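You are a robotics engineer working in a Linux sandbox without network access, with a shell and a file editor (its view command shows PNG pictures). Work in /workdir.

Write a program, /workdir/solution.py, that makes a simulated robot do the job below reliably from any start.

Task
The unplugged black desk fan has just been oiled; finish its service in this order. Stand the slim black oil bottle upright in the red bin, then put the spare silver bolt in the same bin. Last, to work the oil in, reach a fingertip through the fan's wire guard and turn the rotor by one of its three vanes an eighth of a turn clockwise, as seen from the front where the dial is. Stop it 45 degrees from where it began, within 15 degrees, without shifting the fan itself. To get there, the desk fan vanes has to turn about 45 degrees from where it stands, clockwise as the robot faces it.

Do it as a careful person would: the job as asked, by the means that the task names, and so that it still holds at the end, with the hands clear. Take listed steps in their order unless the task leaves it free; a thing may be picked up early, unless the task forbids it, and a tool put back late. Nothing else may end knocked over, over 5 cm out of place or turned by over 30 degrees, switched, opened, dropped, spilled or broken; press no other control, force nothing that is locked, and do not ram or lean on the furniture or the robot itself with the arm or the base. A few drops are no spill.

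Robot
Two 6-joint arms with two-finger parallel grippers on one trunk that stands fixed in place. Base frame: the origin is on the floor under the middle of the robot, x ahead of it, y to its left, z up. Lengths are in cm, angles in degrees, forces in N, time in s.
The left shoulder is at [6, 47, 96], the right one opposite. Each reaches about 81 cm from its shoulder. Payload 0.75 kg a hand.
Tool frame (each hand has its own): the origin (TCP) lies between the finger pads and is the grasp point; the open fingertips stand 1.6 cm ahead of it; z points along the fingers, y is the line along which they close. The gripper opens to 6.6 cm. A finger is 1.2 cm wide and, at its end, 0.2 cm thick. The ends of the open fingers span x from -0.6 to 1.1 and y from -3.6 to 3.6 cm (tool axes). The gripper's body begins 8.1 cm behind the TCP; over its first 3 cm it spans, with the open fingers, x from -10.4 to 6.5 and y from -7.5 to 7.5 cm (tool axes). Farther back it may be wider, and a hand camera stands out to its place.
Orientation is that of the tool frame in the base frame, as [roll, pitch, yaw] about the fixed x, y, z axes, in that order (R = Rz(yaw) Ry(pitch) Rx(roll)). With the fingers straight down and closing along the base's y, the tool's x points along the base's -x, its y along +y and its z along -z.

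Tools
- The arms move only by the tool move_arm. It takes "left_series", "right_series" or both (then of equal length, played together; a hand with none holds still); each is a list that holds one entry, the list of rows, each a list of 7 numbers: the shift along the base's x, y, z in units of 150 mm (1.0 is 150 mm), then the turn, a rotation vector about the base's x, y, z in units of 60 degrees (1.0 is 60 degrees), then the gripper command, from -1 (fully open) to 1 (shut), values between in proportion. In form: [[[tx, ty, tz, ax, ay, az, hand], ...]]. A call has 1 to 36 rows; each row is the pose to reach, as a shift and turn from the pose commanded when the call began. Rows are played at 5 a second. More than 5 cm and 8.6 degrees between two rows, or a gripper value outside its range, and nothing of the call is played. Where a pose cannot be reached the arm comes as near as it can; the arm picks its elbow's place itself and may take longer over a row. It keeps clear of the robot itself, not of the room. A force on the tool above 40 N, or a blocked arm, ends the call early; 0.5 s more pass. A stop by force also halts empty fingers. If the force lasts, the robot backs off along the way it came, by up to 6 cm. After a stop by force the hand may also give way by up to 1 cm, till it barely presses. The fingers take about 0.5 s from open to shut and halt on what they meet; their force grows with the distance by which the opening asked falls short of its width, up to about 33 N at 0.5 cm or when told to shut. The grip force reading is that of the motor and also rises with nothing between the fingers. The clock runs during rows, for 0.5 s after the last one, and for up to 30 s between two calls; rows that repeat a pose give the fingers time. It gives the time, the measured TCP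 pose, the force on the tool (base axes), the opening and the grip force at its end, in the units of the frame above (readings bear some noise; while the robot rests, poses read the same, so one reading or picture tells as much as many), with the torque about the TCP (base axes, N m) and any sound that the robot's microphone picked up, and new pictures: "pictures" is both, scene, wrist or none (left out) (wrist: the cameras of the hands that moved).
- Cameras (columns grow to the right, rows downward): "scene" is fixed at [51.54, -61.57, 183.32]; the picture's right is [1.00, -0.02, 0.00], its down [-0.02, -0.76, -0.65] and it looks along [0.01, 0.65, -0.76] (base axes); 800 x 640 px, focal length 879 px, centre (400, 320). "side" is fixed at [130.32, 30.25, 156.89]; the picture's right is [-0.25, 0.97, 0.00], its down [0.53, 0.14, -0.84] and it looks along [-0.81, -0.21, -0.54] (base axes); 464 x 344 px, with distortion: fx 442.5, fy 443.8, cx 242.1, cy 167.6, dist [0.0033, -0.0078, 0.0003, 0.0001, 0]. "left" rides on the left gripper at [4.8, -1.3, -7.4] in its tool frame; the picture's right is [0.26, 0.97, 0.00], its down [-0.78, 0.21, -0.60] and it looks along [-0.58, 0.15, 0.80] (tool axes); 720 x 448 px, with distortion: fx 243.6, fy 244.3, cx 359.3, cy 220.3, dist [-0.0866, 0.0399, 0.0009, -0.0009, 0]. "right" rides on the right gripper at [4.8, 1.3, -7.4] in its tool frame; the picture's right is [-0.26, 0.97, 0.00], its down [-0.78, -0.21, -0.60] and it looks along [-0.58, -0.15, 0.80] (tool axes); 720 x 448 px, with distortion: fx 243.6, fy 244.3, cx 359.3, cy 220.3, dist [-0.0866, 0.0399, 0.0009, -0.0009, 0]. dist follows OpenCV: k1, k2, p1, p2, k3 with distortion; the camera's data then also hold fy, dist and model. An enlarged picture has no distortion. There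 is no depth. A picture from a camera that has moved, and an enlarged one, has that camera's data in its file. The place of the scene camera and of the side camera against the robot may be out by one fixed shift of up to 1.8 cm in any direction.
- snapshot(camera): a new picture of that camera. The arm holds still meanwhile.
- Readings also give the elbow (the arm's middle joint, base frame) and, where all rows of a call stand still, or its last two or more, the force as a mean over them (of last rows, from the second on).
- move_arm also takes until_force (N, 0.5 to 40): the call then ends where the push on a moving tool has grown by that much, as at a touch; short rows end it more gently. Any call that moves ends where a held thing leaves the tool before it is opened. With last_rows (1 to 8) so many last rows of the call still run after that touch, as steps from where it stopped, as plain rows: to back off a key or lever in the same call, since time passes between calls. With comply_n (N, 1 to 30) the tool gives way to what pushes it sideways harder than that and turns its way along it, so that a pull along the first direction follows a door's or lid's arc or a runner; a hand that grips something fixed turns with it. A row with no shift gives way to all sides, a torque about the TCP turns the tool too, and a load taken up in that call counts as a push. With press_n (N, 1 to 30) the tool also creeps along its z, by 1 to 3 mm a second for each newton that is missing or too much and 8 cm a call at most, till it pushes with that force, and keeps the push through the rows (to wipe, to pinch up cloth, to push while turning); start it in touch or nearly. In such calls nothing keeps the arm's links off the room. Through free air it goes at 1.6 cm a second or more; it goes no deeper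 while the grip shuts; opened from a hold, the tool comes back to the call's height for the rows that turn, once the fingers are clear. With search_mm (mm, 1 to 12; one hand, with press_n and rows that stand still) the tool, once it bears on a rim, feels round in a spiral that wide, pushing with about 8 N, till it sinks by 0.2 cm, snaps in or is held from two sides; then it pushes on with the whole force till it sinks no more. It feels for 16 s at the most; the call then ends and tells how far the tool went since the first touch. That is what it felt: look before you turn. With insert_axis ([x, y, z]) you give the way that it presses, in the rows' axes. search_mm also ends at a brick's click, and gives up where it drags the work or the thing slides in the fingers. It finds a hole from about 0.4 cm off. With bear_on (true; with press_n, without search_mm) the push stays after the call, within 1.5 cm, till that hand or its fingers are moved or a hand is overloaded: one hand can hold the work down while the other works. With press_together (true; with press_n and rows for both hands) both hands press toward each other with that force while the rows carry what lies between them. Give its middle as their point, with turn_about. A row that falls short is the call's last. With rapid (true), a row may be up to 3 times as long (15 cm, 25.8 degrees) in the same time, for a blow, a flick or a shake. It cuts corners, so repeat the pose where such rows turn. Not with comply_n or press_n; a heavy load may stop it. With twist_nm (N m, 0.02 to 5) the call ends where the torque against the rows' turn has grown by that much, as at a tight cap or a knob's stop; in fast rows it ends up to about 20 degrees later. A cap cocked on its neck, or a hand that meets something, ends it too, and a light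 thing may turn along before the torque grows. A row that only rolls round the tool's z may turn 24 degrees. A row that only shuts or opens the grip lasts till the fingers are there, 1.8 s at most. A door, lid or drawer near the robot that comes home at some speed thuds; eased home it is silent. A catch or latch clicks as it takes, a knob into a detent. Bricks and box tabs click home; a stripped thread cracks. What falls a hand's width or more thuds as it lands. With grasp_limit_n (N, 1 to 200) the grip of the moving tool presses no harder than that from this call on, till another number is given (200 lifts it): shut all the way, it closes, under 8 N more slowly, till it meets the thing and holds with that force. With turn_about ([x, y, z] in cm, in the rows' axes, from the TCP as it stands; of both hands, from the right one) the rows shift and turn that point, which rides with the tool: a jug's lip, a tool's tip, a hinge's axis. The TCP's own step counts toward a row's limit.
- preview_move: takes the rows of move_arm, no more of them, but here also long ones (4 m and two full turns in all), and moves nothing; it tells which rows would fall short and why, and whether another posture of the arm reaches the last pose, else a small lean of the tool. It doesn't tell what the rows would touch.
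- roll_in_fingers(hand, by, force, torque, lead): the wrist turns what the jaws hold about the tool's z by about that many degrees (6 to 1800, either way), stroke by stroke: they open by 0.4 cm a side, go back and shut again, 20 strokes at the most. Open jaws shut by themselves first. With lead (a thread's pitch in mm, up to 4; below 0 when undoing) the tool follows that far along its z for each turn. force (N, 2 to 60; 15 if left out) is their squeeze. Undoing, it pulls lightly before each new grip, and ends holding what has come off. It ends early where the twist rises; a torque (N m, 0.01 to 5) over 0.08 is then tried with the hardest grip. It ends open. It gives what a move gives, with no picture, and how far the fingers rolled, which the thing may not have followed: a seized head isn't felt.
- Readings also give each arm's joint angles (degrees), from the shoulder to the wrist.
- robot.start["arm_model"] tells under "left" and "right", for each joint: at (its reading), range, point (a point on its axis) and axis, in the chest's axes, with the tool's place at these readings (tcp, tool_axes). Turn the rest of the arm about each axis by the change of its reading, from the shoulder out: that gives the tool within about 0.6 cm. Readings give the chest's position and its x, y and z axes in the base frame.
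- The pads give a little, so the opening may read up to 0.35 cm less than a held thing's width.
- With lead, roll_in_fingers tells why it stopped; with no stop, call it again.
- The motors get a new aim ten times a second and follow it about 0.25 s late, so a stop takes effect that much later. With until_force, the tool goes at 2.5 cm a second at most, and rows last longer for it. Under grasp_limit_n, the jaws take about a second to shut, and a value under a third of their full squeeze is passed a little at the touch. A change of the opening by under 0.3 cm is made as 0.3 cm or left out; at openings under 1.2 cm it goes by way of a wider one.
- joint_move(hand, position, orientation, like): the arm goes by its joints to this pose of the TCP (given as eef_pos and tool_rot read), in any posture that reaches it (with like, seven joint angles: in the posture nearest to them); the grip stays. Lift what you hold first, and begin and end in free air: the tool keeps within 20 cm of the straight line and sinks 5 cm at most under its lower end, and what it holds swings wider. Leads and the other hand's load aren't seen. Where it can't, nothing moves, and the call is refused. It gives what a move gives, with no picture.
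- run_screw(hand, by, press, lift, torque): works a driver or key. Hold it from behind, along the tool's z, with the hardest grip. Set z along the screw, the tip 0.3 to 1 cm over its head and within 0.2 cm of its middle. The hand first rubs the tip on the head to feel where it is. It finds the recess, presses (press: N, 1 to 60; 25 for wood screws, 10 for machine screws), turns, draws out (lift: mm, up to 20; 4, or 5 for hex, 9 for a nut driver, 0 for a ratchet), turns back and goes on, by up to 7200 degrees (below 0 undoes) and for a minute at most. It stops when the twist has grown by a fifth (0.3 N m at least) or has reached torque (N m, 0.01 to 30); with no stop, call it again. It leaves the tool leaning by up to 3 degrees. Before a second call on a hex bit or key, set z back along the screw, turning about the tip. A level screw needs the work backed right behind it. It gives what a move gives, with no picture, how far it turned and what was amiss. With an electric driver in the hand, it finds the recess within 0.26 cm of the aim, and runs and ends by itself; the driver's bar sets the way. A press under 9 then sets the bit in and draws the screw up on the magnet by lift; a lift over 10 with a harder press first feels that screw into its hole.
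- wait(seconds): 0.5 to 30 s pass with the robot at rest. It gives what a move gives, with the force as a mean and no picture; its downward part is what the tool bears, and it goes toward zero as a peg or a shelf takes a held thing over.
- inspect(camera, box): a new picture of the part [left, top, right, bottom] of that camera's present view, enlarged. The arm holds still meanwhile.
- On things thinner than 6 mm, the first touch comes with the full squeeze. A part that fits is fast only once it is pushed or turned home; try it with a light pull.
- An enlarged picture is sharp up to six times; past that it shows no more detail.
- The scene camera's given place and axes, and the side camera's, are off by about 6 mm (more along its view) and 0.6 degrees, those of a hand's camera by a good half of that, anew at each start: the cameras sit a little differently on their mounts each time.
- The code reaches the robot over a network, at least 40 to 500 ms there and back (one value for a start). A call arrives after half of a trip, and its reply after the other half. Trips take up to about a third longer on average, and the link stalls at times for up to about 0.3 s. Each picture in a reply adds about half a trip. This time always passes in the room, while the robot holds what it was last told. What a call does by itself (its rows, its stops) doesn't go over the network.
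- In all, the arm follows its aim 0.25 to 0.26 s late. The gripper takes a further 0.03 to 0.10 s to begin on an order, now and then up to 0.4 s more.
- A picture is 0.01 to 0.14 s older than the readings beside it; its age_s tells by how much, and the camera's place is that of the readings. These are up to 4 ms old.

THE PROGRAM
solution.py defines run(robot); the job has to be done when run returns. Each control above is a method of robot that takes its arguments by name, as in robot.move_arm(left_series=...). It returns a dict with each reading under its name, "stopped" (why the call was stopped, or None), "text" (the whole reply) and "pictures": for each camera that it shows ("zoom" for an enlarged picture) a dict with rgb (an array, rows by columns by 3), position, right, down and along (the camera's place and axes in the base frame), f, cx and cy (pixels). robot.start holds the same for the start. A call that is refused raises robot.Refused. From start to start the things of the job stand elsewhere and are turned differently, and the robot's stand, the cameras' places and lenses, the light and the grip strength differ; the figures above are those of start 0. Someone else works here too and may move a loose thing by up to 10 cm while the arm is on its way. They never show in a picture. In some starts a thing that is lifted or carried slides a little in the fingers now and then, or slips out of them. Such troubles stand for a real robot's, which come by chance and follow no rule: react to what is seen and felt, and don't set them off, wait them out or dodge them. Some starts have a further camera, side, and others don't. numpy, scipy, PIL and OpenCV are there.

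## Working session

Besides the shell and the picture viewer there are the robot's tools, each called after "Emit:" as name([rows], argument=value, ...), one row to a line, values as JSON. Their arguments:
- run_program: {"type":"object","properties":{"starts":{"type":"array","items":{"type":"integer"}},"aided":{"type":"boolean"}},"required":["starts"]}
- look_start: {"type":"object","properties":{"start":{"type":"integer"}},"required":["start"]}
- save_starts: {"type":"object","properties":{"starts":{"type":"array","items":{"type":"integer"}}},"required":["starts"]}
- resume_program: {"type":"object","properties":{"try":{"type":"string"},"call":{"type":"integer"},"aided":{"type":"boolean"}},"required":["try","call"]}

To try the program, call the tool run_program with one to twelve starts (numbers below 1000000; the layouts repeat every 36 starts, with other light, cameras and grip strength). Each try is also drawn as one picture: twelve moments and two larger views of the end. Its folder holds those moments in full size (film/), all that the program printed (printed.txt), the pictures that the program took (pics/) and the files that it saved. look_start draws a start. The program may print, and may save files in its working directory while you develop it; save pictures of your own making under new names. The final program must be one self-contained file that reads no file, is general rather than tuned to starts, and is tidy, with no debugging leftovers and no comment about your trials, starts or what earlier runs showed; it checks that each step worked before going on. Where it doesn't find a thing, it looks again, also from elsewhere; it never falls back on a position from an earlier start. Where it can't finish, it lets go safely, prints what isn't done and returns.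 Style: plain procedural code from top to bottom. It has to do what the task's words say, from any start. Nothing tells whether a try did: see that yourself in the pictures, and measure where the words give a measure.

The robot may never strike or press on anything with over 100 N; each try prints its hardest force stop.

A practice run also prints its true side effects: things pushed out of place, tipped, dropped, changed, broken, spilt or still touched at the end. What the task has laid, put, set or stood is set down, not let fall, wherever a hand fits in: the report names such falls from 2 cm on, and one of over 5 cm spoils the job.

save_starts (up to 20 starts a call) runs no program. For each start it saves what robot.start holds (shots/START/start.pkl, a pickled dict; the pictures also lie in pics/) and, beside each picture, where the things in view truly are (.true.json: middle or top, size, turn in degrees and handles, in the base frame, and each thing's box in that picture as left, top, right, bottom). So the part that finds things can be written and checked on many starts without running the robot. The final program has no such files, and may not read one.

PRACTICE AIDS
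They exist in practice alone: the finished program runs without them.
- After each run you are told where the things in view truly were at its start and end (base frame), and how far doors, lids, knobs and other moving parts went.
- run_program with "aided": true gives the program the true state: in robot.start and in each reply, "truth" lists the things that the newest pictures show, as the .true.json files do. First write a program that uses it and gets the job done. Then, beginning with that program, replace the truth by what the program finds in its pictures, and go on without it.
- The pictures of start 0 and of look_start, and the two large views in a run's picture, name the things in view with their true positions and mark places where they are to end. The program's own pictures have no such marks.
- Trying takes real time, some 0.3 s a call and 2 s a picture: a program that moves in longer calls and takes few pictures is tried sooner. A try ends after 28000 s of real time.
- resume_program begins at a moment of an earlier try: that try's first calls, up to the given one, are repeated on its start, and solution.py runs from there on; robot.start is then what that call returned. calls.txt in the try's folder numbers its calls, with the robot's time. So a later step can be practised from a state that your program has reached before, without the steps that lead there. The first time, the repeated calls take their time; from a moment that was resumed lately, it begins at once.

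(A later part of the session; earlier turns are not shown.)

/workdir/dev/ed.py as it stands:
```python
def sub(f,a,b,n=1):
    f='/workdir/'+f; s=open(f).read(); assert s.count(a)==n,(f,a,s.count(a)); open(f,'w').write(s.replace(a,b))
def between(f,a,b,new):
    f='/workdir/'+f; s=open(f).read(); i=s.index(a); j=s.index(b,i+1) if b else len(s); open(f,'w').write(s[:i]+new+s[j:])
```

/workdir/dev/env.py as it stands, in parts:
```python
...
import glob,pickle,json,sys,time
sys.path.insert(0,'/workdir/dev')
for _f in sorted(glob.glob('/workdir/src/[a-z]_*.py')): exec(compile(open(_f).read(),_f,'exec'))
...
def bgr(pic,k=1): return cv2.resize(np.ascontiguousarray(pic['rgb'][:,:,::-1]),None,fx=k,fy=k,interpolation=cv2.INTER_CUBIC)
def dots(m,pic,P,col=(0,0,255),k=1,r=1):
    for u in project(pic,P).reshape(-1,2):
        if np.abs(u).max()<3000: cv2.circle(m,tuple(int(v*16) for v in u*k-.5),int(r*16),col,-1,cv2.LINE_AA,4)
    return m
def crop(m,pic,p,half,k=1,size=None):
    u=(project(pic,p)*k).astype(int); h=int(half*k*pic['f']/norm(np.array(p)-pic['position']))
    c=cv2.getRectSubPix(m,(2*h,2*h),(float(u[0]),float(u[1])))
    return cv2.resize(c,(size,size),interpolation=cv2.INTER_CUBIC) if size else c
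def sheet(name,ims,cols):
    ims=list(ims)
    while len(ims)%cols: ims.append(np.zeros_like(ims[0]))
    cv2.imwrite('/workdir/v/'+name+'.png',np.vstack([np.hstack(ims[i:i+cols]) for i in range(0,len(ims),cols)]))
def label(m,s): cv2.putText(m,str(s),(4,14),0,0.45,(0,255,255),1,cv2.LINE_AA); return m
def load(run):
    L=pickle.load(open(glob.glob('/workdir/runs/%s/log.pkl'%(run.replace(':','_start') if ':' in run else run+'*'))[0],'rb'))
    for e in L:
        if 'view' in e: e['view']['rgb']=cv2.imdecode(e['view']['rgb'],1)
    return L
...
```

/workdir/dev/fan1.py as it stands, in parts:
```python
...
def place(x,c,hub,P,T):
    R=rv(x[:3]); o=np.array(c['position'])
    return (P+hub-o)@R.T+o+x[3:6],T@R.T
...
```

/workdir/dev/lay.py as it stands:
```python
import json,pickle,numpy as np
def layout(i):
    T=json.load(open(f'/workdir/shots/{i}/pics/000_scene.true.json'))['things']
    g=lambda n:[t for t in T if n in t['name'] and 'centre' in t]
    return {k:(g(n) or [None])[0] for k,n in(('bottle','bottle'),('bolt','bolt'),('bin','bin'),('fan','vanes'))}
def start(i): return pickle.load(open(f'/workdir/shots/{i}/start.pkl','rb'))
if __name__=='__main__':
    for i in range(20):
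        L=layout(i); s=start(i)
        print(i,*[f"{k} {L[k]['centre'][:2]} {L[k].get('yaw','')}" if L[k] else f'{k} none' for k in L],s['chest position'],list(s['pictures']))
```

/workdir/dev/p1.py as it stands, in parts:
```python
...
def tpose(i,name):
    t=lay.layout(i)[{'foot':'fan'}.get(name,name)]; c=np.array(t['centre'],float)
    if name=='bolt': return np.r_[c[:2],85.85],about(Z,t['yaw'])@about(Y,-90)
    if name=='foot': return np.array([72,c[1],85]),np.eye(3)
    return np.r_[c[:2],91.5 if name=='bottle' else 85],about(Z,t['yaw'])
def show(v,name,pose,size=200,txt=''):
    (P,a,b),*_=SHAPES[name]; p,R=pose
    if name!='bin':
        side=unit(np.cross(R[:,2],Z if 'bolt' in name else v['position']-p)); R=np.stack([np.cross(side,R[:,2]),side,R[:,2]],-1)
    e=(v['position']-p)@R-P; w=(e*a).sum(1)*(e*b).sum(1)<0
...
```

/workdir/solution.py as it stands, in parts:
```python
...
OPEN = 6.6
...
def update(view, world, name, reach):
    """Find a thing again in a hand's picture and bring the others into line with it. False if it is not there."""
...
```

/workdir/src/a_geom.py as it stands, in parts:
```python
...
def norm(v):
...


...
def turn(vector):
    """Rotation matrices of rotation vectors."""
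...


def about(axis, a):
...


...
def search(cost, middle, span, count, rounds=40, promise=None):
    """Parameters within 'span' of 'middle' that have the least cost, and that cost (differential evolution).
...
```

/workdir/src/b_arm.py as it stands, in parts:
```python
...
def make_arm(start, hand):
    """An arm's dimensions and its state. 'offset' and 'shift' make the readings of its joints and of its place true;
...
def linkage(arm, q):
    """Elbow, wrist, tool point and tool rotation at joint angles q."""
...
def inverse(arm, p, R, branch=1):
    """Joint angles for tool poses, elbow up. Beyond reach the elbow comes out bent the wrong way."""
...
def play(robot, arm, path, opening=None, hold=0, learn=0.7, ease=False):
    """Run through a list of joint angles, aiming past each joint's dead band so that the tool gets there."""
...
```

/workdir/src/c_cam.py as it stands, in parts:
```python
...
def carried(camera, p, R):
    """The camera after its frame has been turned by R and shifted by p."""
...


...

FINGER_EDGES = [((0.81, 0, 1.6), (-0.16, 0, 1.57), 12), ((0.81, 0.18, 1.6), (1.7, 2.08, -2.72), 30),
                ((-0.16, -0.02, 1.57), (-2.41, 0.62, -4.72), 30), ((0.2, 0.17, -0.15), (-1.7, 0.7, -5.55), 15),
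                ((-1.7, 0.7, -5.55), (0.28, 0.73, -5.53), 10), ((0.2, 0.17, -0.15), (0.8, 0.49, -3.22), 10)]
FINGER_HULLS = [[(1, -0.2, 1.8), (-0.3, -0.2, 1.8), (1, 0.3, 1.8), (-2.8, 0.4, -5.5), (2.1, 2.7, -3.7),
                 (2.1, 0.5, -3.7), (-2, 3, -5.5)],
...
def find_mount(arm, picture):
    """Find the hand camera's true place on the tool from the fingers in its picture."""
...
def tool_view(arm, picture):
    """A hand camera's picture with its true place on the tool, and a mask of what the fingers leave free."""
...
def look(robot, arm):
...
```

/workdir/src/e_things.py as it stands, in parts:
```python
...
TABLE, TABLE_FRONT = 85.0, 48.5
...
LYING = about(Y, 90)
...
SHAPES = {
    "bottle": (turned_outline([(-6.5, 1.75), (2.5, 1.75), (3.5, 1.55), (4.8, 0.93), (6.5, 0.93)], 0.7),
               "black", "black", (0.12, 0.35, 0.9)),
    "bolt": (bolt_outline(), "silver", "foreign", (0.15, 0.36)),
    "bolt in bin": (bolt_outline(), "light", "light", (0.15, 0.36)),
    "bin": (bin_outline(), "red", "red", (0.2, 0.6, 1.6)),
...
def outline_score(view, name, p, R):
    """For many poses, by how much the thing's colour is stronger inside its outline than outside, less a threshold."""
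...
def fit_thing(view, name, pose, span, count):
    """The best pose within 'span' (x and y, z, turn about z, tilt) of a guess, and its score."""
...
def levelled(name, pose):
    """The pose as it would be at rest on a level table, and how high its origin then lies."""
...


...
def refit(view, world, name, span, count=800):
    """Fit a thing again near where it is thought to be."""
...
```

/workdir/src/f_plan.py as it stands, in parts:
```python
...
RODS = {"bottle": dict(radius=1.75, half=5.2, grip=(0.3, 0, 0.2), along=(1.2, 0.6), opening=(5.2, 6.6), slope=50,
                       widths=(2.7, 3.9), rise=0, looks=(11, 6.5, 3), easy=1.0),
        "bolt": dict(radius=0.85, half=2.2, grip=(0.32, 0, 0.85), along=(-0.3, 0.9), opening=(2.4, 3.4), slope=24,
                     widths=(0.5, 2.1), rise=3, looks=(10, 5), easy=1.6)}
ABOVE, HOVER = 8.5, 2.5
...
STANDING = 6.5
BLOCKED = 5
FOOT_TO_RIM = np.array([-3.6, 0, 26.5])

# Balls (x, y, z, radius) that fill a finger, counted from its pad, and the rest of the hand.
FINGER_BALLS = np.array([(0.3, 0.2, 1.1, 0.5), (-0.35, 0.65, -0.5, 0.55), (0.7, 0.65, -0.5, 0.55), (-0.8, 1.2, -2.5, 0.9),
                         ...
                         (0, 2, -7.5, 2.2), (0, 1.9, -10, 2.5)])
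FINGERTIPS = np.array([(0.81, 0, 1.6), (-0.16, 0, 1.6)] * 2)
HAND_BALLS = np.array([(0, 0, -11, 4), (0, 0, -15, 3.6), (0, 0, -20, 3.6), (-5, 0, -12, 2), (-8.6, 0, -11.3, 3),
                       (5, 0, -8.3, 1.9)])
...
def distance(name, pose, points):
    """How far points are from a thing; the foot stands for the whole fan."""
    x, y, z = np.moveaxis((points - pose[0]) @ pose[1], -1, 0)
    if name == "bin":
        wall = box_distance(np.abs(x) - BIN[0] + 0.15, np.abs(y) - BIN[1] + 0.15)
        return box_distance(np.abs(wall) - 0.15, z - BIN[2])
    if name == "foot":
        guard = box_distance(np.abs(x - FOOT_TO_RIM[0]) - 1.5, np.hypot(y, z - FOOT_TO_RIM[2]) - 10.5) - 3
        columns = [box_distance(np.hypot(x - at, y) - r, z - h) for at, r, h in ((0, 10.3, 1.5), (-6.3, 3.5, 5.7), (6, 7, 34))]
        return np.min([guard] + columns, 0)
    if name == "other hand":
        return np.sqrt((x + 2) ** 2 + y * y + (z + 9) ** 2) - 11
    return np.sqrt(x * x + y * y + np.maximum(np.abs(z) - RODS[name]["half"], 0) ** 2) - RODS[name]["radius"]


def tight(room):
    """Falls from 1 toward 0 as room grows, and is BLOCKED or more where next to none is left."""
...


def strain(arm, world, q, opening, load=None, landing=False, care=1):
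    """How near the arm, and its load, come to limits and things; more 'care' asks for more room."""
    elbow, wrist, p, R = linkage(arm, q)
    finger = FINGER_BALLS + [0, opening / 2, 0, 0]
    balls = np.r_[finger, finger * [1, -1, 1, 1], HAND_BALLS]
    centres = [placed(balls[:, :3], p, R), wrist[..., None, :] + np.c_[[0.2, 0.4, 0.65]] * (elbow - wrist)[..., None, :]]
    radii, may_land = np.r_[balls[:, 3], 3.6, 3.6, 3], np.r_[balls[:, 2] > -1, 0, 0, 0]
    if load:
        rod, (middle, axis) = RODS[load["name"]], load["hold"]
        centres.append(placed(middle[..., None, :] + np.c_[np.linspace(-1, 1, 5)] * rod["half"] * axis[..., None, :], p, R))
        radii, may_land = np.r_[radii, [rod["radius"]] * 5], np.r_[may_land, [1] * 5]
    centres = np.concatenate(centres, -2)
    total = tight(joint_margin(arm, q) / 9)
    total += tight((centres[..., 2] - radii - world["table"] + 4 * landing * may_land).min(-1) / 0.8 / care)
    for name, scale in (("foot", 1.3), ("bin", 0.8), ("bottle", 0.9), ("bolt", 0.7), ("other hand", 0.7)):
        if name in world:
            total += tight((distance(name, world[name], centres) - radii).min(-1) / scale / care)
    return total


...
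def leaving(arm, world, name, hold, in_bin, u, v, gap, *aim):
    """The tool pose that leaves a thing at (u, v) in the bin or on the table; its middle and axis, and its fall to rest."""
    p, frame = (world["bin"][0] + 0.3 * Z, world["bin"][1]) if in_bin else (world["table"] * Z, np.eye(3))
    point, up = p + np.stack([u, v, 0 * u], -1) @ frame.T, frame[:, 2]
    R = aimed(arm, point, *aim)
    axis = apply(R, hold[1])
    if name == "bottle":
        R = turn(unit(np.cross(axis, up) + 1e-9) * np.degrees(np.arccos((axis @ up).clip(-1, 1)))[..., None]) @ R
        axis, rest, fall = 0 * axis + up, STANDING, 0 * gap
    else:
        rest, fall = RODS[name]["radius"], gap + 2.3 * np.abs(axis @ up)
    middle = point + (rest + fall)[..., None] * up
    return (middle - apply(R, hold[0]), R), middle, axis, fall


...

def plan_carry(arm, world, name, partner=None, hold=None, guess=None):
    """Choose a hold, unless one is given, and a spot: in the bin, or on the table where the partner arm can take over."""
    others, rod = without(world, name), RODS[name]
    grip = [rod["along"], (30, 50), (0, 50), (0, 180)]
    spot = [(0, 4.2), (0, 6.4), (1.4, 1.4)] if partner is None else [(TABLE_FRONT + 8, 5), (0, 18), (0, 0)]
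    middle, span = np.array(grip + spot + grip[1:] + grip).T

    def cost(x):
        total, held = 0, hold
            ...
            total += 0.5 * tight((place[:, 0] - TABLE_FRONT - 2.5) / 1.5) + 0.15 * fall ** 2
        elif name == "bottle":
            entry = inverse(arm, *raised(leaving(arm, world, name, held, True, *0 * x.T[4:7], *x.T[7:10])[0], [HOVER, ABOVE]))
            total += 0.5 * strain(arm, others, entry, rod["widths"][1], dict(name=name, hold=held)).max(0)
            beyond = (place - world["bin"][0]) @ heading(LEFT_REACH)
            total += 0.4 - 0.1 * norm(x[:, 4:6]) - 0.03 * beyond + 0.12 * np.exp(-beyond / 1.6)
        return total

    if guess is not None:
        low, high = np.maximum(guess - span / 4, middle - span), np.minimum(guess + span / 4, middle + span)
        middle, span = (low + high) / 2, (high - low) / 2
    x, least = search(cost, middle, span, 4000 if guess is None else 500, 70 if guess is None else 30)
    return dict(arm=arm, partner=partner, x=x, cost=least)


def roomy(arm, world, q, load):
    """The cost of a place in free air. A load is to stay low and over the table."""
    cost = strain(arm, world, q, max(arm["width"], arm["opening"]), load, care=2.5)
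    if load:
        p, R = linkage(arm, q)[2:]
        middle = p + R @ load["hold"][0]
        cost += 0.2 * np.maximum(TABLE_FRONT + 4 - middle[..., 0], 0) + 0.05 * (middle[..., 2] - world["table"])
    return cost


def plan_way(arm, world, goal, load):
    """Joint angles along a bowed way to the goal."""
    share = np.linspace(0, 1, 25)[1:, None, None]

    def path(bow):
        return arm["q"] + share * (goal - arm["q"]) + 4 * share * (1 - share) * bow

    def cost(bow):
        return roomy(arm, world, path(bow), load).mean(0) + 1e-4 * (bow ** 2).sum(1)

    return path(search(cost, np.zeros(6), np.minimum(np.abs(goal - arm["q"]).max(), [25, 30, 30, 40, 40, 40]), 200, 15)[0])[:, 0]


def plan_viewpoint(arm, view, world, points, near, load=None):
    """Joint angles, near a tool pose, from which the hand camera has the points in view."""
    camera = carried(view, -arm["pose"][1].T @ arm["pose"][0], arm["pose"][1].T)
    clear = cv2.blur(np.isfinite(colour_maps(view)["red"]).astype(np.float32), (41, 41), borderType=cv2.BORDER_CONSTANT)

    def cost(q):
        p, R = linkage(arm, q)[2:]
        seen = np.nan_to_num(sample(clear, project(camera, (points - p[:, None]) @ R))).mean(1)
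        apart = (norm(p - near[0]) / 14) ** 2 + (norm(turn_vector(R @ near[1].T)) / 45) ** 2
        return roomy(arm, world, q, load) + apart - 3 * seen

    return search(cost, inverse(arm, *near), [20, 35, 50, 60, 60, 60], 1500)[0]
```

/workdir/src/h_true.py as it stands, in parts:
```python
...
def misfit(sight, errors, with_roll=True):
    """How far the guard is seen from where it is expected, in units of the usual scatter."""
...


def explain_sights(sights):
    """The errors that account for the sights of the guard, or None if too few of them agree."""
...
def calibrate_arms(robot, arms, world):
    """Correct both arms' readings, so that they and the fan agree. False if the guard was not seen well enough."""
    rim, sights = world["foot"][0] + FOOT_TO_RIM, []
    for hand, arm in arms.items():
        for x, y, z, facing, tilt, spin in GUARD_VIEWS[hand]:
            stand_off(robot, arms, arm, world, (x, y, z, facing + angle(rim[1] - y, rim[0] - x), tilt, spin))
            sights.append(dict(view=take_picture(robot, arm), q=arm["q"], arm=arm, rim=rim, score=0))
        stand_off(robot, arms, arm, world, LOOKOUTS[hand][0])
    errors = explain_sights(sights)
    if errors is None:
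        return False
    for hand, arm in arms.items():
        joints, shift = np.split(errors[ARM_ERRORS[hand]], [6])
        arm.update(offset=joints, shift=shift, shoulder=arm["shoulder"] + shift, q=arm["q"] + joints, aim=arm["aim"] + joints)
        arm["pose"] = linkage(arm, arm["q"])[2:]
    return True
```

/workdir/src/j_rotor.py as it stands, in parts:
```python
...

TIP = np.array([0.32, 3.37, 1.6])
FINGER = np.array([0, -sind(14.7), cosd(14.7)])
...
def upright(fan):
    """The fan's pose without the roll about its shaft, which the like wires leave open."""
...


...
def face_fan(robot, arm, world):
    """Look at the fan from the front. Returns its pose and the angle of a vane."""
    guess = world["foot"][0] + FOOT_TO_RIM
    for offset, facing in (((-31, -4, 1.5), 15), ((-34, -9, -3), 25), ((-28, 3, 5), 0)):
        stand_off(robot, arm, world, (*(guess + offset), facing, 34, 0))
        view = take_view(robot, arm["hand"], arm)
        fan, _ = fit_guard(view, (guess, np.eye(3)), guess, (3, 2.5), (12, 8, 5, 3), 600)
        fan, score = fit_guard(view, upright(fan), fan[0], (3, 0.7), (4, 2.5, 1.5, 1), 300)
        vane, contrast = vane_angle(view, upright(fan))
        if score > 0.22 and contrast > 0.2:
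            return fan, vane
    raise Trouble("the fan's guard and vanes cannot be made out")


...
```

```bash
cd /workdir && grep -h "update bo" runs/021_start*/trace.txt | sed 's/.*update //' | awk '{print $1,$2,$(NF-5),$(NF-4),$(NF-3),$(NF-2),$(NF-1),$NF}' | sed 's/.*\(bot 0\.[0-9]*\|bol 0\.[0-9]*\|bol -0\.[0-9]*\).*/\1/' | sort | tr '\n' ' ' | head -c 2500; echo; grep -h "find" runs/021_start3/trace.txt | head -12
```

```text
bolt True foo -0.01 bin -0.01 bot -0.31 bolt True foo -0.02 bin -0.40 bot -0.40 bolt True foo -0.40 bin 0.16 bot -0.05 bolt True foo -0.40 bin 0.21 bot -0.12 bolt True foo -0.40 bin 0.44 bot -0.07 bolt True foo 0.00 bin -0.02 bot -0.40 bolt True foo 0.01 bin 0.10 bot -0.05 bolt True foo 0.02 bin 0.42 bot -0.10 bolt True foo 0.05 bin 0.31 bot -0.05 bolt True foo 0.06 bin 0.25 bot -0.01 bolt True foo 0.08 bin -0.26 bot -0.25 bolt True foo 0.11 bin 0.31 bot -0.01 bolt True foo 0.11 bin 0.33 bot -0.00 bolt True foo 0.11 bin 0.47 bot -0.02 bolt True foo 0.13 bin 0.17 bot -0.08 bolt True foo 0.15 bin 0.18 bot -0.11 bolt True foo 0.15 bin 0.37 bot -0.04 bolt True foo 0.18 bin 0.13 bot -0.18 bolt True foo 0.21 bin -0.16 bot -0.04 bot 0.01 bot 0.03 bot 0.04 bot 0.05 bot 0.05 bot 0.06 bot 0.09 bot 0.09 bot 0.10 bot 0.11 bot 0.11 bot 0.13 bot 0.13 bot 0.13 bot 0.13 bot 0.14 bot 0.15 bot 0.16 bot 0.16 bot 0.16 bot 0.16 bot 0.18 bot 0.18 bot 0.18 bot 0.19 bot 0.19 bot 0.19 bot 0.20 bot 0.20 bot 0.21 bot 0.22 bot 0.22 bot 0.23 bot 0.23 bot 0.24 bot 0.24 bot 0.24 bot 0.24 bot 0.26 bot 0.26 bot 0.26 bot 0.27 bot 0.28 bot 0.28 bot 0.29 bot 0.29 bot 0.29 bot 0.30 bot 0.30 bot 0.31 bot 0.31 bot 0.31 bot 0.31 bot 0.32 bot 0.33 bot 0.33 bot 0.33 bot 0.34 bot 0.34 bot 0.34 bot 0.35 bot 0.35 bot 0.35 bot 0.35 bot 0.35 bot 0.35 bot 0.35 bot 0.36 bot 0.36 bot 0.37 bot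 0.37 bot 0.37 bot 0.38 bot 0.38 bot 0.39 bot 0.39 bot 0.39 bot 0.40 bot 0.40 bot 0.40 bot 0.40 bot 0.41 bot 0.41 bot 0.42 bot 0.42 bot 0.43 bot 0.43 bot 0.43 bot 0.43 bot 0.43 bot 0.43 bot 0.44 bot 0.44 bot 0.45 bot 0.45 bot 0.46 bot 0.46 bot 0.46 bot 0.47 bot 0.50 
[6 12s]  find bin [57.4 11.9 85. ] d[ 0.5 -0.7  0. ] yaw 114  0.55 0.63 0.59 0.51
[6 12s]  find foot [ 73.6 -26.   85. ] d[ 0.7 -1.   0. ]   0.01 0.19 0.12 0.08
[6 12s]  find bottle [ 51.6 -13.7  91.5] d[ 0.4 -0.7  0. ] yaw -1  0.04 0.32 0.16 0.33
[6 12s]  find bolt [ 51.2 -22.   85.8] d[ 0.7 -0.8 -0.1] yaw -108  0.32 -0.05 0.18 0.29
[41 106s]  find bin [57.4 11.9 85. ] d[ 0.5 -0.7  0. ] yaw 114  0.55 0.63 0.59 0.51
[41 106s]  find foot [ 73.6 -25.9  85. ] d[ 0.7 -0.9  0. ]   0.01 0.19 0.12 0.05
[41 106s]  find bottle [54.1 -6.9 91.5] d[ 0.4 -1.   0. ] yaw 40  0.09 0.34 0.25 0.34
[41 106s]  find bolt [ 51.2 -22.   85.8] d[ 0.7 -0.8 -0.1] yaw -108  0.30 0.06 0.20 0.27
[67 213s]  find bin [51.1  7.1 85. ] d[ 0.4 -0.6  0. ] yaw 89  0.46 0.59 0.59 0.33
[67 213s]  find foot [ 73.6 -25.7  85. ] d[ 0.7 -0.7  0. ]   0.01 0.18 0.12 0.06
[67 213s]  find bottle None   0.05 -0.10 -0.03 -0.13
[67 213s]  find bolt [ 51.2 -22.   85.8] d[ 0.7 -0.8 -0.1] yaw -108  0.41 0.07 0.20 0.28
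```

```bash
cd /workdir && grep -h "update bolt True" runs/021_start*/trace.txt | sed 's/.*\] bol \(-\?[0-9.]*\).*/\1/' | sort | tr '\n' ' ' | head -c 900; echo; grep -h "update bottle True" runs/021_start*/trace.txt | sed 's/.*\] bot \(-\?[0-9.]*\).*/\1/' | sort | tr '\n' ' ' | head -c 900; echo; grep -h "find foot" runs/021_start*/trace.txt | awk '{print $(NF-3),$(NF-2),$(NF-1),$NF}' | sort | uniq | head -20; cat dev/p1.py
```

```text
0.16 0.28 0.40 0.41 0.42 0.43 0.43 0.46 0.47 0.47 0.47 0.48 0.51 0.52 0.53 0.55 0.56 0.56 0.58 0.59 0.59 0.60 0.61 0.62 0.64 0.65 0.71 
0.11 0.11 0.13 0.13 0.13 0.14 0.15 0.16 0.16 0.16 0.16 0.18 0.18 0.19 0.19 0.20 0.20 0.21 0.22 0.22 0.23 0.24 0.24 0.24 0.24 0.26 0.26 0.26 0.27 0.28 0.28 0.29 0.29 0.29 0.30 0.30 0.31 0.31 0.31 0.31 0.32 0.33 0.33 0.33 0.34 0.34 0.34 0.35 0.35 0.35 0.35 0.35 0.35 0.35 0.36 0.36 0.37 0.37 0.37 0.38 0.38 0.39 0.39 0.39 0.40 0.40 0.40 0.40 0.41 0.41 0.42 0.42 0.43 0.43 0.43 0.43 0.43 0.43 0.44 0.44 0.45 0.45 0.46 0.46 0.46 0.47 0.50 
0.01 0.18 0.12 0.06
0.01 0.19 0.12 0.05
0.01 0.19 0.12 0.08
0.09 0.14 0.20 0.13
0.10 0.19 0.18 0.22
0.10 0.19 0.19 0.21
0.10 0.19 0.20 0.22
0.10 0.19 0.21 0.21
0.10 0.19 0.22 0.15
0.10 0.19 0.22 0.21
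0.10 0.19 0.24 0.21
0.11 0.19 0.17 0.15
0.12 0.05 0.25 0.13
0.14 0.03 0.09 0.14
0.16 0.22 0.11 0.06
0.16 0.22 0.11 0.15
0.16 0.23 0.10 0.15
0.16 0.23 0.11 0.16
0.17 0.22 0.11 0.15
0.20 0.07 0.09 0.15
from env import *
def tpose(i,name):
    t=lay.layout(i)[{'foot':'fan'}.get(name,name)]; c=np.array(t['centre'],float)
    if name=='bolt': return np.r_[c[:2],85.85],about(Z,t['yaw'])@about(Y,-90)
    if name=='foot': return np.array([72,c[1],85]),np.eye(3)
    return np.r_[c[:2],91.5 if name=='bottle' else 85],about(Z,t['yaw'])
def show(v,name,pose,size=200,txt=''):
    (P,a,b),*_=SHAPES[name]; p,R=pose
    if name!='bin':
        side=unit(np.cross(R[:,2],Z if 'bolt' in name else v['position']-p)); R=np.stack([np.cross(side,R[:,2]),side,R[:,2]],-1)
    e=(v['position']-p)@R-P; w=(e*a).sum(1)*(e*b).sum(1)<0
    return label(crop(dots(bgr(v,2),v,placed(P[w],p,R),(0,255,255),2,1.5),v,p,{'bolt':4.5,'bolt in bin':4.5,'bottle':9,'bin':13,'foot':13}[name],2,size),txt)
G={'bottle':(91.5,np.eye(3),0,6000),'bolt':(86.05,LYING,90,30000),'bin':(85,np.eye(3),180,6000),'foot':(85,np.eye(3),0,3000)}
def glob_(v,name,dz,dt):
    z,R,yaw,n=G[name]
    return fit_thing(v,name,(np.array([63,-5,z]),R),(15,38,dz,yaw,dt),n)
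def report(i,v,name,pose,sc):
    p,R=tpose(i,name); k=1 if name=='bin' else 2
    return '%s %.2f d%s a%.0f'%(name,sc,pose[0]-p,np.degrees(np.arccos(np.clip(R[:,k]@pose[1][:,k],-1,1))))
if __name__=='__main__':
    ims={n:[] for n in G}
    for i in range(20):
        v=lay.start(i)['pictures']['scene']; out=[]
        for name in G:
            t=time.time(); pose,sc=glob_(v,name,.3,.3); out.append(report(i,v,name,pose,sc)); ims[name].append(show(v,name,pose,180,'%d %.2f'%(i,sc)))
        print(i,' | '.join(out),'%.1fs'%(time.time()-t))
    sheet('m',sum(ims.values(),[]),10)
```

```bash
cd /workdir && cat > /tmp/e3.py <<'EOF'
import sys; sys.path.insert(0,'/workdir/dev')
from ed import *
between('src/c_cam.py','FINGER_EDGES =','FINGER_HULLS','''FINGER_EDGES = [((0.86, 0, 1.62), (-0.11, 0, 1.6), 12), ((0.86, 0.18, 1.62), (1.72, 2.08, -2.7), 30),
                ((-0.11, -0.02, 1.6), (-2.4, 0.62, -4.68), 30), ((0.24, 0.17, -0.13), (-1.69, 0.7, -5.52), 15),
                ((-1.69, 0.7, -5.52), (0.29, 0.73, -5.51), 10), ((0.24, 0.17, -0.13), (0.82, 0.49, -3.2), 10)]
''')
sub('src/j_rotor.py','TIP = np.array([0.32, 3.37, 1.6])','TIP = np.array([0.37, 3.37, 1.61])')
sub('src/h_true.py','stand_off(robot, arms, arm, world,','stand_off(robot, arm, world,',2)
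# ---- planning
f='src/f_plan.py'
sub(f,'rise=0, looks=(11, 6.5, 3)','rise=0, looks=(14, 6)')
sub(f,'rise=3, looks=(10, 5)','rise=3, looks=(10, 4.5)')
sub(f,'''FINGERTIPS = np.array([(0.81, 0, 1.6), (-0.16, 0, 1.6)] * 2)
''','')
sub(f,'''    if name == "other hand":
        return np.sqrt((x + 2) ** 2 + y * y + (z + 9) ** 2) - 11
''','')
sub(f,'''radii - world["table"] + 4''','radii - TABLE + 4')
sub(f,'''    for name, scale in (("foot", 1.3), ("bin", 0.8), ("bottle", 0.9), ("bolt", 0.7), ("other hand", 0.7)):''','''    total += tight((norm(centres - OTHER_HAND[arm["hand"]]) - 11 - radii).min(-1) / 0.7 / care)
    for name, scale in (("foot", 1.3), ("bin", 0.8), ("bottle", 0.9), ("bolt", 0.7)):''')
sub(f,'''FOOT_TO_RIM = np.array([-3.6, 0, 26.5])
''','''FOOT_TO_RIM = np.array([-3.6, 0, 26.5])
OTHER_HAND = {"left": (35, -20, 121), "right": (36, 20, 124)}  # Where it rests while this one works.
''')
sub(f,'(world["table"] * Z, np.eye(3))','(TABLE * Z, np.eye(3))')
sub(f,'''    """The cost of a place in free air. A load is to stay low and over the table."""''','''    """The cost of a place in free air. A load is to stay low and over the table, and the bottle upright."""''')
sub(f,'''0.05 * (middle[..., 2] - world["table"])
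''','''0.05 * (middle[..., 2] - TABLE)
        cost += (load["name"] == "bottle") * 2 * (1 - (R @ load["hold"][1])[..., 2])
''')
between(f,'def plan_viewpoint',None,'')
between(f,'    if guess is not None:\n        low, high','def roomy','''    x, least = search(cost, middle, span, 4000, 70)
    return dict(arm=arm, partner=partner, x=x, cost=least)


''')
sub(f,'hold=None, guess=None)','hold=None)')
EOF
python3 /tmp/e3.py
cat > src/g_look.py <<'EOF'
# ---------------------------------------------------------------- looking and travelling

SEEN = 0.1

# Places from which a hand camera surveys the table: position, heading, tilt and spin. The first is the arm's rest.
LOOKOUTS = {"left": [(38, 19, 115, -35, 26, 0), (52, 17, 111, -35, 42, 160), (45, 3, 112, -48, 20, 0)],
            "right": [(38, -19, 113, 15, 34, 0), (47, -20, 109, 30, 45, -160), (42, -34, 112, 25, 15, 0)]}


def travel(robot, arm, world, goal, load=None):
    return any(play(robot, arm, plan_way(arm, world, goal, load)) for _ in range(3))


def stand_off(robot, arm, world, place):
    """Take the open hand to a lookout."""
    goal = inverse(arm, np.array(place[:3], float), about(Z, place[3]) @ about(Y, 180 - place[4]) @ about(Z, place[5]))
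    if np.abs(goal - arm["q"]).max() > 4:
        travel(robot, arm, world, goal)
    if arm["opening"] < OPEN:
        play(robot, arm, [arm["q"]], opening=OPEN, hold=2)


def fixed_views(robot, shifts):
    """New pictures of the fixed cameras, each with the shift that brings it into line with the arms."""
    return [{**carried(robot.snapshot(camera=camera)["pictures"][camera], shift, np.eye(3)), "name": camera}
            for camera, shift in shifts.items()]


def near(reach, yaw):
    """The span in which to search for a thing that rests on the table."""
    return reach, 0.3, yaw, 0.3


def on_table(name, pose):
    (p, R), height = levelled(name, pose)
    return np.r_[p[:2], TABLE + height], np.eye(3) if name == "foot" else R


def find(views, world, name, last=None):
    """Look for a thing all over the table; the pose that the views together support best, or None.
    The first view that shows it well has the last word on its place."""
    guesses = {"bin": [(0, np.eye(3), 180, 6000)], "foot": [(0, np.eye(3), 1, 3000)], "bolt": [(0.85, LYING, 180, 20000)],
               "bottle": [(STANDING, np.eye(3), 1, 6000), (1.75, LYING, 180, 8000)]}[name]
    candidates = []
    for view in views:
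        candidates += [fit_thing(view, name, (np.array([62, -5, TABLE + height]), R), near((16, 38), yaw), count)
                       for height, R, yaw, count in guesses]
        if last is not None:
            candidates.append(refit(view, {**world, name: on_table(name, last)}, name, near(4, 20)))
        if name == "bolt" and "bin" in world:
            inside = {**world, name: (world["bin"][0] + 1.1 * Z, LYING)}
            candidates.append(refit(view, inside, name, near(7, 180), 4000))
    best, most, tried = None, 2.5 * SEEN, []
    for pose, score in sorted(candidates, key=lambda candidate: -candidate[1]):
        if score < SEEN / 3 or any(norm(pose[0] - p) < 3 for p in tried):
            continue
        tried.append(pose[0])
        for flip in (0, 180) if name in RODS and pose[1][2, 2] < 0.7 else (0,):
            guess = {**world, name: (pose[0], about(Z, flip) @ pose[1])}
            fits = [refit(view, guess, name, near(3.5, 12)) for view in views]
            support = sum(max(score, 0) for _, score in fits)
            if support > most:
                best, most = next(fit for fit, score in fits if score > support / (len(views) + 2)), support
    return best and on_table(name, best)


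def locate(views, world, shifts):
    """The things that the views show. The bin serves to bring the fixed cameras into line with the first view."""
    found = {}
    for name in ("bin", "foot", "bottle", "bolt"):
        pose = find(views, found, name, world.get(name))
        if pose is not None:
            found[name] = pose
        for k, view in enumerate(views):
            if pose is not None and name == "bin" and "name" in view:
                fit, score = refit(view, found, name, near(4, 12))
                shift = (pose[0] - fit[0]) * (score > 0.35)
                views[k], shifts[view["name"]] = carried(view, shift, np.eye(3)), shifts[view["name"]] + shift
    return found


def survey(robot, arms, shifts, world):
    """Find the things anew with all cameras. While one is missing, look from other places as well."""
    views = []
    for k in range(3):
        for hand, arm in arms.items():
            stand_off(robot, arm, world, LOOKOUTS[hand][k])
        views = [look(robot, arm) for arm in arms.values()] + (views or fixed_views(robot, shifts))
        found = locate(views, world, shifts)
        world.update(found)
        if len(found) == 4:
            break
    for hand, arm in arms.items():
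        stand_off(robot, arm, world, LOOKOUTS[hand][0])
    for name in set(world) - set(found):
        del world[name]


EOF
cat > dev/s1.py <<'EOF'
"""first stage from the start pictures alone"""
from env import *
import p1
for i in map(int,sys.argv[1:]):
    s=lay.start(i); arms={h:make_arm(s,h) for h in('left','right')}; t=time.time()
    views=[{**s['pictures'][c],'name':c} for c in('scene','side') if c in s['pictures']]; shifts={v['name']:np.zeros(3) for v in views}
    for h,a in arms.items(): find_mount(a,s['pictures'][h]); views.append(carried(tool_view(a,s['pictures'][h]),*a['pose']))
    w=locate(views,{},shifts); out=[]
    for n in('bin','foot','bottle','bolt'):
        tp=p1.tpose(i,n)[0]+(n=='foot')*.9*X
        out.append('%s %s %s'%(n,(w[n][0]-tp)[:2].round(1),[int(100*refit(v,w,n,near(3,10),300)[1]) for v in views] if n=='foot' else '') if n in w else n+' NONE')
    print(i,*out,'%.0fs'%(time.time()-t))
EOF
(python3 dev/s1.py 0 1 2 3 4 5 6 7 8 9 > /tmp/s1a.txt 2>&1 &); python3 dev/s1.py 10 11 12 13 14 15 16 17 18 19; sleep 5; cat /tmp/s1a.txt
```

```text
10 bin [-0.4  0.7]  foot [-0.5  0.9] [19, 7, -40, -12] bottle [-0.6  0.6]  bolt [-0.7  0.8]  11s
11 bin [-0.9  2.3]  foot [-0.7  1.6] [11, 16, -40, -40] bottle [-0.8  2.1]  bolt [-0.7  2. ]  11s
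12 bin [-0.1 -0.5]  foot NONE bottle [-0.1 -0.7]  bolt [ 0.1 -1.2]  10s
13 bin [-1.2  1.4]  foot [-1.2  1.9] [26, 18, -40, -22] bottle [-1.2  1.3]  bolt NONE 9s
14 bin [2.1 0.8]  foot [2.1 1.1] [17, 6, -40, -24] bottle [1.8 0.8]  bolt [1.9 0.9]  11s
15 bin [ 1.3 -1.3]  foot [ 1.6 -1.1] [18, 14, -40, -24] bottle [ 1.4 -1.7]  bolt [ 1.3 -1.6]  10s
16 bin [0.1 1.4]  foot [-0.2  0.1] [16, 16, -40, -23] bottle [-0.1  1. ]  bolt [-0.3  0.5]  10s
17 bin [-0.4 -1.8]  foot [ 0.  -1.7] [19, 7, -40, -20] bottle [-0.1 -2.3]  bolt [-0.2 -2.2]  9s
18 bin [-0.1 -1.6]  foot [-0.  -1.7] [19, 12, -40, -40] bottle [-0.3 -2. ]  bolt [-0.2 -1.8]  10s
19 bin [-1.6 -1.2]  foot [-1.2 -1.1] [16, 22, -40, -10] bottle [-1.3 -0.8]  bolt [-1.3 -1. ]  11s
0 bin [-1.1  2.3]  foot [-1.4  1.3] [10, 19, -40, -40] bottle [-1.2  2.1]  bolt [-1.4  1.8]  11s
1 bin [-0.5  2.3]  foot [-0.2  1.4] [11, 13, -40, -34] bottle [-0.4  1.9]  bolt [-0.2  1.7]  10s
2 bin [1.7 3.8]  foot NONE bottle [1.7 2.4]  bolt [1.4 2.7]  12s
3 bin [ 0.5 -0.7]  foot NONE bottle [ 0.4 -1.2]  bolt [ 0.7 -0.8]  11s
4 bin [-1.5  1.3]  foot [-1.4  0.7] [8, 18, -40, -40] bottle [-1.4  0.9]  bolt [-1.3  0.8]  9s
5 bin [-1.  -2.2]  foot [-1.3 -2.2] [20, 7, -40, 6] bottle [-1.1 -2.5]  bolt [-1.4 -2.2]  10s
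6 bin [-0.9  1.4]  foot [-1.1  0.7] [15, 21, -40, -16] bottle [-0.9  1.1]  bolt [-1.   0.8]  10s
7 bin [0.4 0. ]  foot [ 0.1 -0.1] [23, 16, -40, -10] bottle [0.3 0.5]  bolt [ 0.3 -0.1]  11s
8 bin [-0.5  0.8]  foot [-0.6  0.2] [17, 16, -40, -18] bottle [-0.6  1. ]  bolt [-0.7  0.7]  11s
9 bin [ 0.4 -0.1]  foot [0.8 0.5] [22, 22, -40, -19] bottle [0.7 0.2]  bolt [0.6 0.4]  11s
```

```bash
cd /workdir && cat > dev/s2.py <<'EOF'
from env import *
import p1
ims=[]
for i in (0,2,3,5,12,13):
  for c in('scene','side'):
    v=lay.start(i)['pictures'][c]; pose=p1.tpose(i,'foot'); pose=(pose[0]+.9*X,pose[1])
    f,s=fit_thing(v,'foot',pose,near(4,1),800); (P,a,b),*_=SHAPES['foot']
    m=bgr(v,1); dots(m,v,P+f[0],(0,255,255),1,1)
    ims.append(label(crop(m,v,pose[0]+14*Z,27,1,300),'%d %s %.2f'%(i,c,s)))
sheet('m',ims,4)
EOF
python3 dev/s2.py; python3 -c "
import sys; sys.path.insert(0,'dev'); import lay
print([len(lay.start(i)['pictures']) for i in range(20)])"
```

```text
[4, 4, 4, 4, 4, 4, 4, 4, 4, 4, 4, 4, 4, 4, 4, 4, 4, 4, 4, 4]
```

View /workdir/v/m.png

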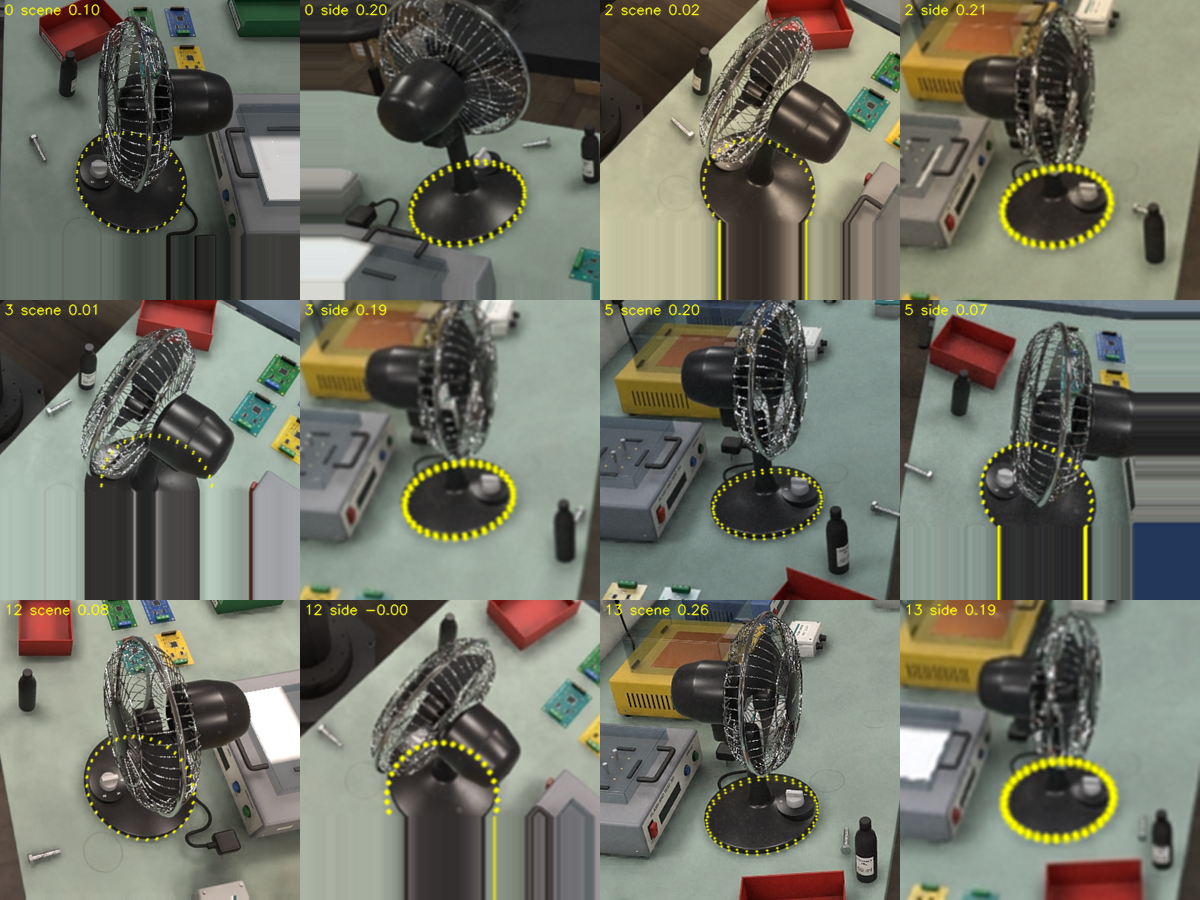

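```bash
cd /workdir && cat > dev/s3.py <<'EOF'
from env import *
import p1
G=np.mgrid[46:79:.7,-43:34:.7].reshape(2,-1).T; G=np.c_[G,np.full(len(G),85)]
def sc(v,tp):
    s=np.concatenate([outline_score(v,'foot',G[k:k+1000],np.tile(np.eye(3),(len(G[k:k+1000]),1,1))) for k in range(0,len(G),1000)]); d=norm(G-tp)
    return '%3d/%3d'%(100*s[d<5].max(),100*s[d>7].max())
for i in range(20):
    tp=p1.tpose(i,'foot')[0]+.9*X; print(i,*[sc(lay.start(i)['pictures'][c],tp) for c in('scene','side')],end=' | ' if i%4<3 else '\n')
for i in (0,3,5,10,13,19):
    tp=p1.tpose(i,'foot')[0]+.9*X; print(i,*[sc(e['view'],tp) for e in load('021:%d'%i)[:4]])
EOF
python3 dev/s3.py
```

```text
0   6/  0  18/  3 | 1   9/ -3  13/  0 | 2   1/  0  19/ -1 | 3   0/ -1  17/  2
4   4/  2  16/ -5 | 5  19/ -1   5/  0 | 6  14/ -3  20/ -1 | 7  20/  0  15/ -3
8  12/  1  15/ -6 | 9  20/ -6  18/ -6 | 10  18/ -1   6/ -2 | 11   5/ -1  14/ -6
12   7/ -6  -1/ -4 | 13  25/ -5  18/ -7 | 14  14/ -6   6/ -1 | 15  16/ -5  12/  0
16  14/ -5  16/ -3 | 17  17/ -2   5/ -1 | 18  17/  0  10/  0 | 19  13/  0  20/ -1
0   6/  0  18/  3  13/  1  14/ -1
3   0/ -1  17/  2  10/  1  -9/  0
5  19/ -1   5/  0   7/  3  19/  1
10  18/ -1   6/ -3   9/  2   7/  2
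13  25/ -5  18/ -7  13/ -3  14/  0
19  13/  0  20/ -1   9/ -3   3/ -2
```

```bash
cd /workdir && cat > /tmp/e4.py <<'EOF'
import sys; sys.path.insert(0,'/workdir/dev')
from ed import *
sub('src/g_look.py','best, most, tried = None, 2.5 * SEEN, []','best, most, tried = None, SEEN[name], []')
sub('src/g_look.py','if score < SEEN / 3 or any','if score < 0.03 or any')
sub('src/g_look.py','SEEN = 0.1\n','SEEN = {"bin": 0.3, "foot": 0.09, "bottle": 0.25, "bolt": 0.25}  # The least score at which a thing counts as seen.\n')
between('src/f_plan.py','def roomy','def plan_way','''def roomy(arm, world, q, load):
    """The cost of a place in free air. An empty hand is to stay high, a load low and over the table, the bottle upright."""
    cost = strain(arm, world, q, max(arm["width"], arm["opening"]), load, care=2.5)
    p, R = linkage(arm, q)[2:]
    if load is None:
        return cost + 0.1 * np.maximum(TABLE + 17 - p[..., 2], 0)
    middle, axis = p + R @ load["hold"][0], R @ load["hold"][1]
    cost += 0.2 * np.maximum(TABLE_FRONT + 4 - middle[..., 0], 0) + 0.05 * (middle[..., 2] - TABLE)
    return cost + 2 * (1 - axis[..., 2]) * (load["name"] == "bottle")


''')
EOF
python3 /tmp/e4.py
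cat > dev/k7.py <<'EOF'
"""calibration pipeline on random subsets of run 022"""
from env import *
import k5
st=sys.argv[1]; rnd=np.random.default_rng(int(st)); E=pickle.load(open('v/kk_%s.pkl'%st,'rb')); s=lay.start(int(st)); arms={h:make_arm(s,h) for h in('left','right')}
T=turn([0,.3,0])
for e in E: e['view']=carried(e['view'],e['view']['position']-T@e['view']['position'],T)
_f=find_guard; N=[0]
def find_guard(*a): N[0]+=1; return _f(*a)
for trial in range(int(sys.argv[2])):
    t=time.time(); N[0]=0; rim=E[0]['fan'][0]+rnd.normal(size=3)*[1.3,1.5,0]; S=[]
    for h in arms:
        c=[e for e in E if e['hand']==h]; S+=[dict(view=c[k]['view'],q=c[k]['q'],arm=arms[h],rim=rim,score=0) for k in rnd.choice(len(c),5,replace=False)]
    x=explain_sights(S)
    print(st,(rim-E[0]['fan'][0])[:2].round(1),'n',N[0],'%.0fs'%(time.time()-t),*['%d(%.0f)'%(100*g['score'],norm(misfit(g,x)) if x is not None else -1) for g in S], None if x is None else (x[[3,4,5,12,13,14]].round(1),(rim+x[18:]-E[0]['fan'][0]).round(1)))
EOF
(python3 dev/k7.py 3 6 > /tmp/k7a.txt 2>&1 &); python3 dev/k7.py 10 4;python3 dev/k7.py 0 3; sleep 30; cat /tmp/k7a.txt
```

```text
10 [-1.4 -1.1] n 0 32s 50(1) 43(1) 55(1) 43(2) 41(1) 47(2) 50(1) 30(2) 47(68) 42(4) (array([-3.8, -2.3, -2. ,  1.5,  0.7,  2. ]), array([ 0.4, -0.7, -0.9]))
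10 [-0.4 -0.1] n 0 35s 55(3) 47(2) 43(2) 44(1) 50(2) 53(1) 51(2) 46(2) 30(2) 47(64) (array([-3.8, -2.4, -1.8,  1.6,  0.9,  1.9]), array([ 0. , -0.9, -0.6]))
10 [-0.2 -2.8] n 0 25s 54(2) 43(1) 44(1) 34(2) 42(2) 34(1) 49(2) 39(3) 30(1) 48(1) (array([-3.9, -2.1, -1.1,  1.7,  1.1,  1.2]), array([ 0.1, -0.9, -0.8]))
10 [0.1 2.3] n 0 28s 44(1) 40(3) 49(1) 47(1) 44(1) 39(3) 53(2) 42(2) 47(2) 52(1) (array([-3.9, -2.3, -1.5,  1.8,  1. ,  1.8]), array([ 0.1, -0.6, -0.7]))
0 [ 0.2 -0.2] n 0 23s 49(1) 47(1) 49(1) 55(1) 40(1) 55(2) 41(2) 43(3) 45(2) 46(2) (array([-3.5, -0.7,  1. ,  1.5, -0. ,  2.9]), array([ 0.3, -0.2, -0.4]))
0 [-3.  -0.3] n 0 31s 38(3) 49(2) 45(1) 46(1) 49(1) 41(4) 45(2) 47(3) 39(1) 52(2) (array([-3.4, -0.8,  1.1,  1.5, -0.1,  2.8]), array([ 0.3, -0.4, -0.7]))
0 [1.2 0.1] n 0 21s 40(1) 45(2) 42(1) 53(1) 46(1) 44(1) 52(2) 40(2) 40(3) 55(2) (array([-3.3, -0.8,  1.1,  1.5,  0.1,  2.5]), array([ 0.3, -0.3, -0.4]))
3 [ 2.7 -3.8] n 0 30s 42(3) 40(2) 41(4) 41(2) 47(2) 55(2) 46(2) 34(4) 48(2) 49(2) (array([-1.5,  0.5,  2.4,  9.9, -2.1, -1.7]), array([ 1.2,  0.6, -0.4]))
3 [-0.4 -1. ] n 0 30s 48(2) 42(2) 41(1) 53(2) 32(2) 32(3) 46(2) 42(3) 70(2) 34(3) (array([-1.5,  0.5,  3.1, 10. , -2.4, -1.3]), array([ 0.7,  0.8, -0.6]))
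3 [-0.2  0.8] n 0 31s 33(3) 43(4) 40(2) 44(2) 47(2) 49(2) 48(3) 64(2) 33(3) 38(4) (array([-1.1,  0.6,  2.5, 10. , -2.2, -1.3]), array([ 0.8,  1.1, -0.3]))
3 [ 0.9 -4.2] n 0 46s 43(4) 43(2) 41(1) 30(2) 40(2) 15(86) 47(3) 34(3) 37(2) 70(1) (array([-1.3,  0.6,  2.8, 10. , -1.9, -1.7]), array([ 0.7,  0.7, -0.1]))
3 [1.  0.3] n 0 48s 40(2) 41(2) 40(2) 43(4) 44(2) 17(78) 35(3) 15(81) 64(2) 42(2) (array([-1.3,  0.6,  3. , 10.2, -2.3, -1.4]), array([0.7, 0.8, 0.5]))
3 [ 0.6 -2.5] n 0 25s 33(2) 36(2) 42(2) 38(2) 41(3) 55(1) 37(1) 70(2) 21(85) 39(2) (array([-1.6,  0.4,  3.1,  9.7, -2. , -1.8]), array([ 1. ,  0.6, -0. ]))
```

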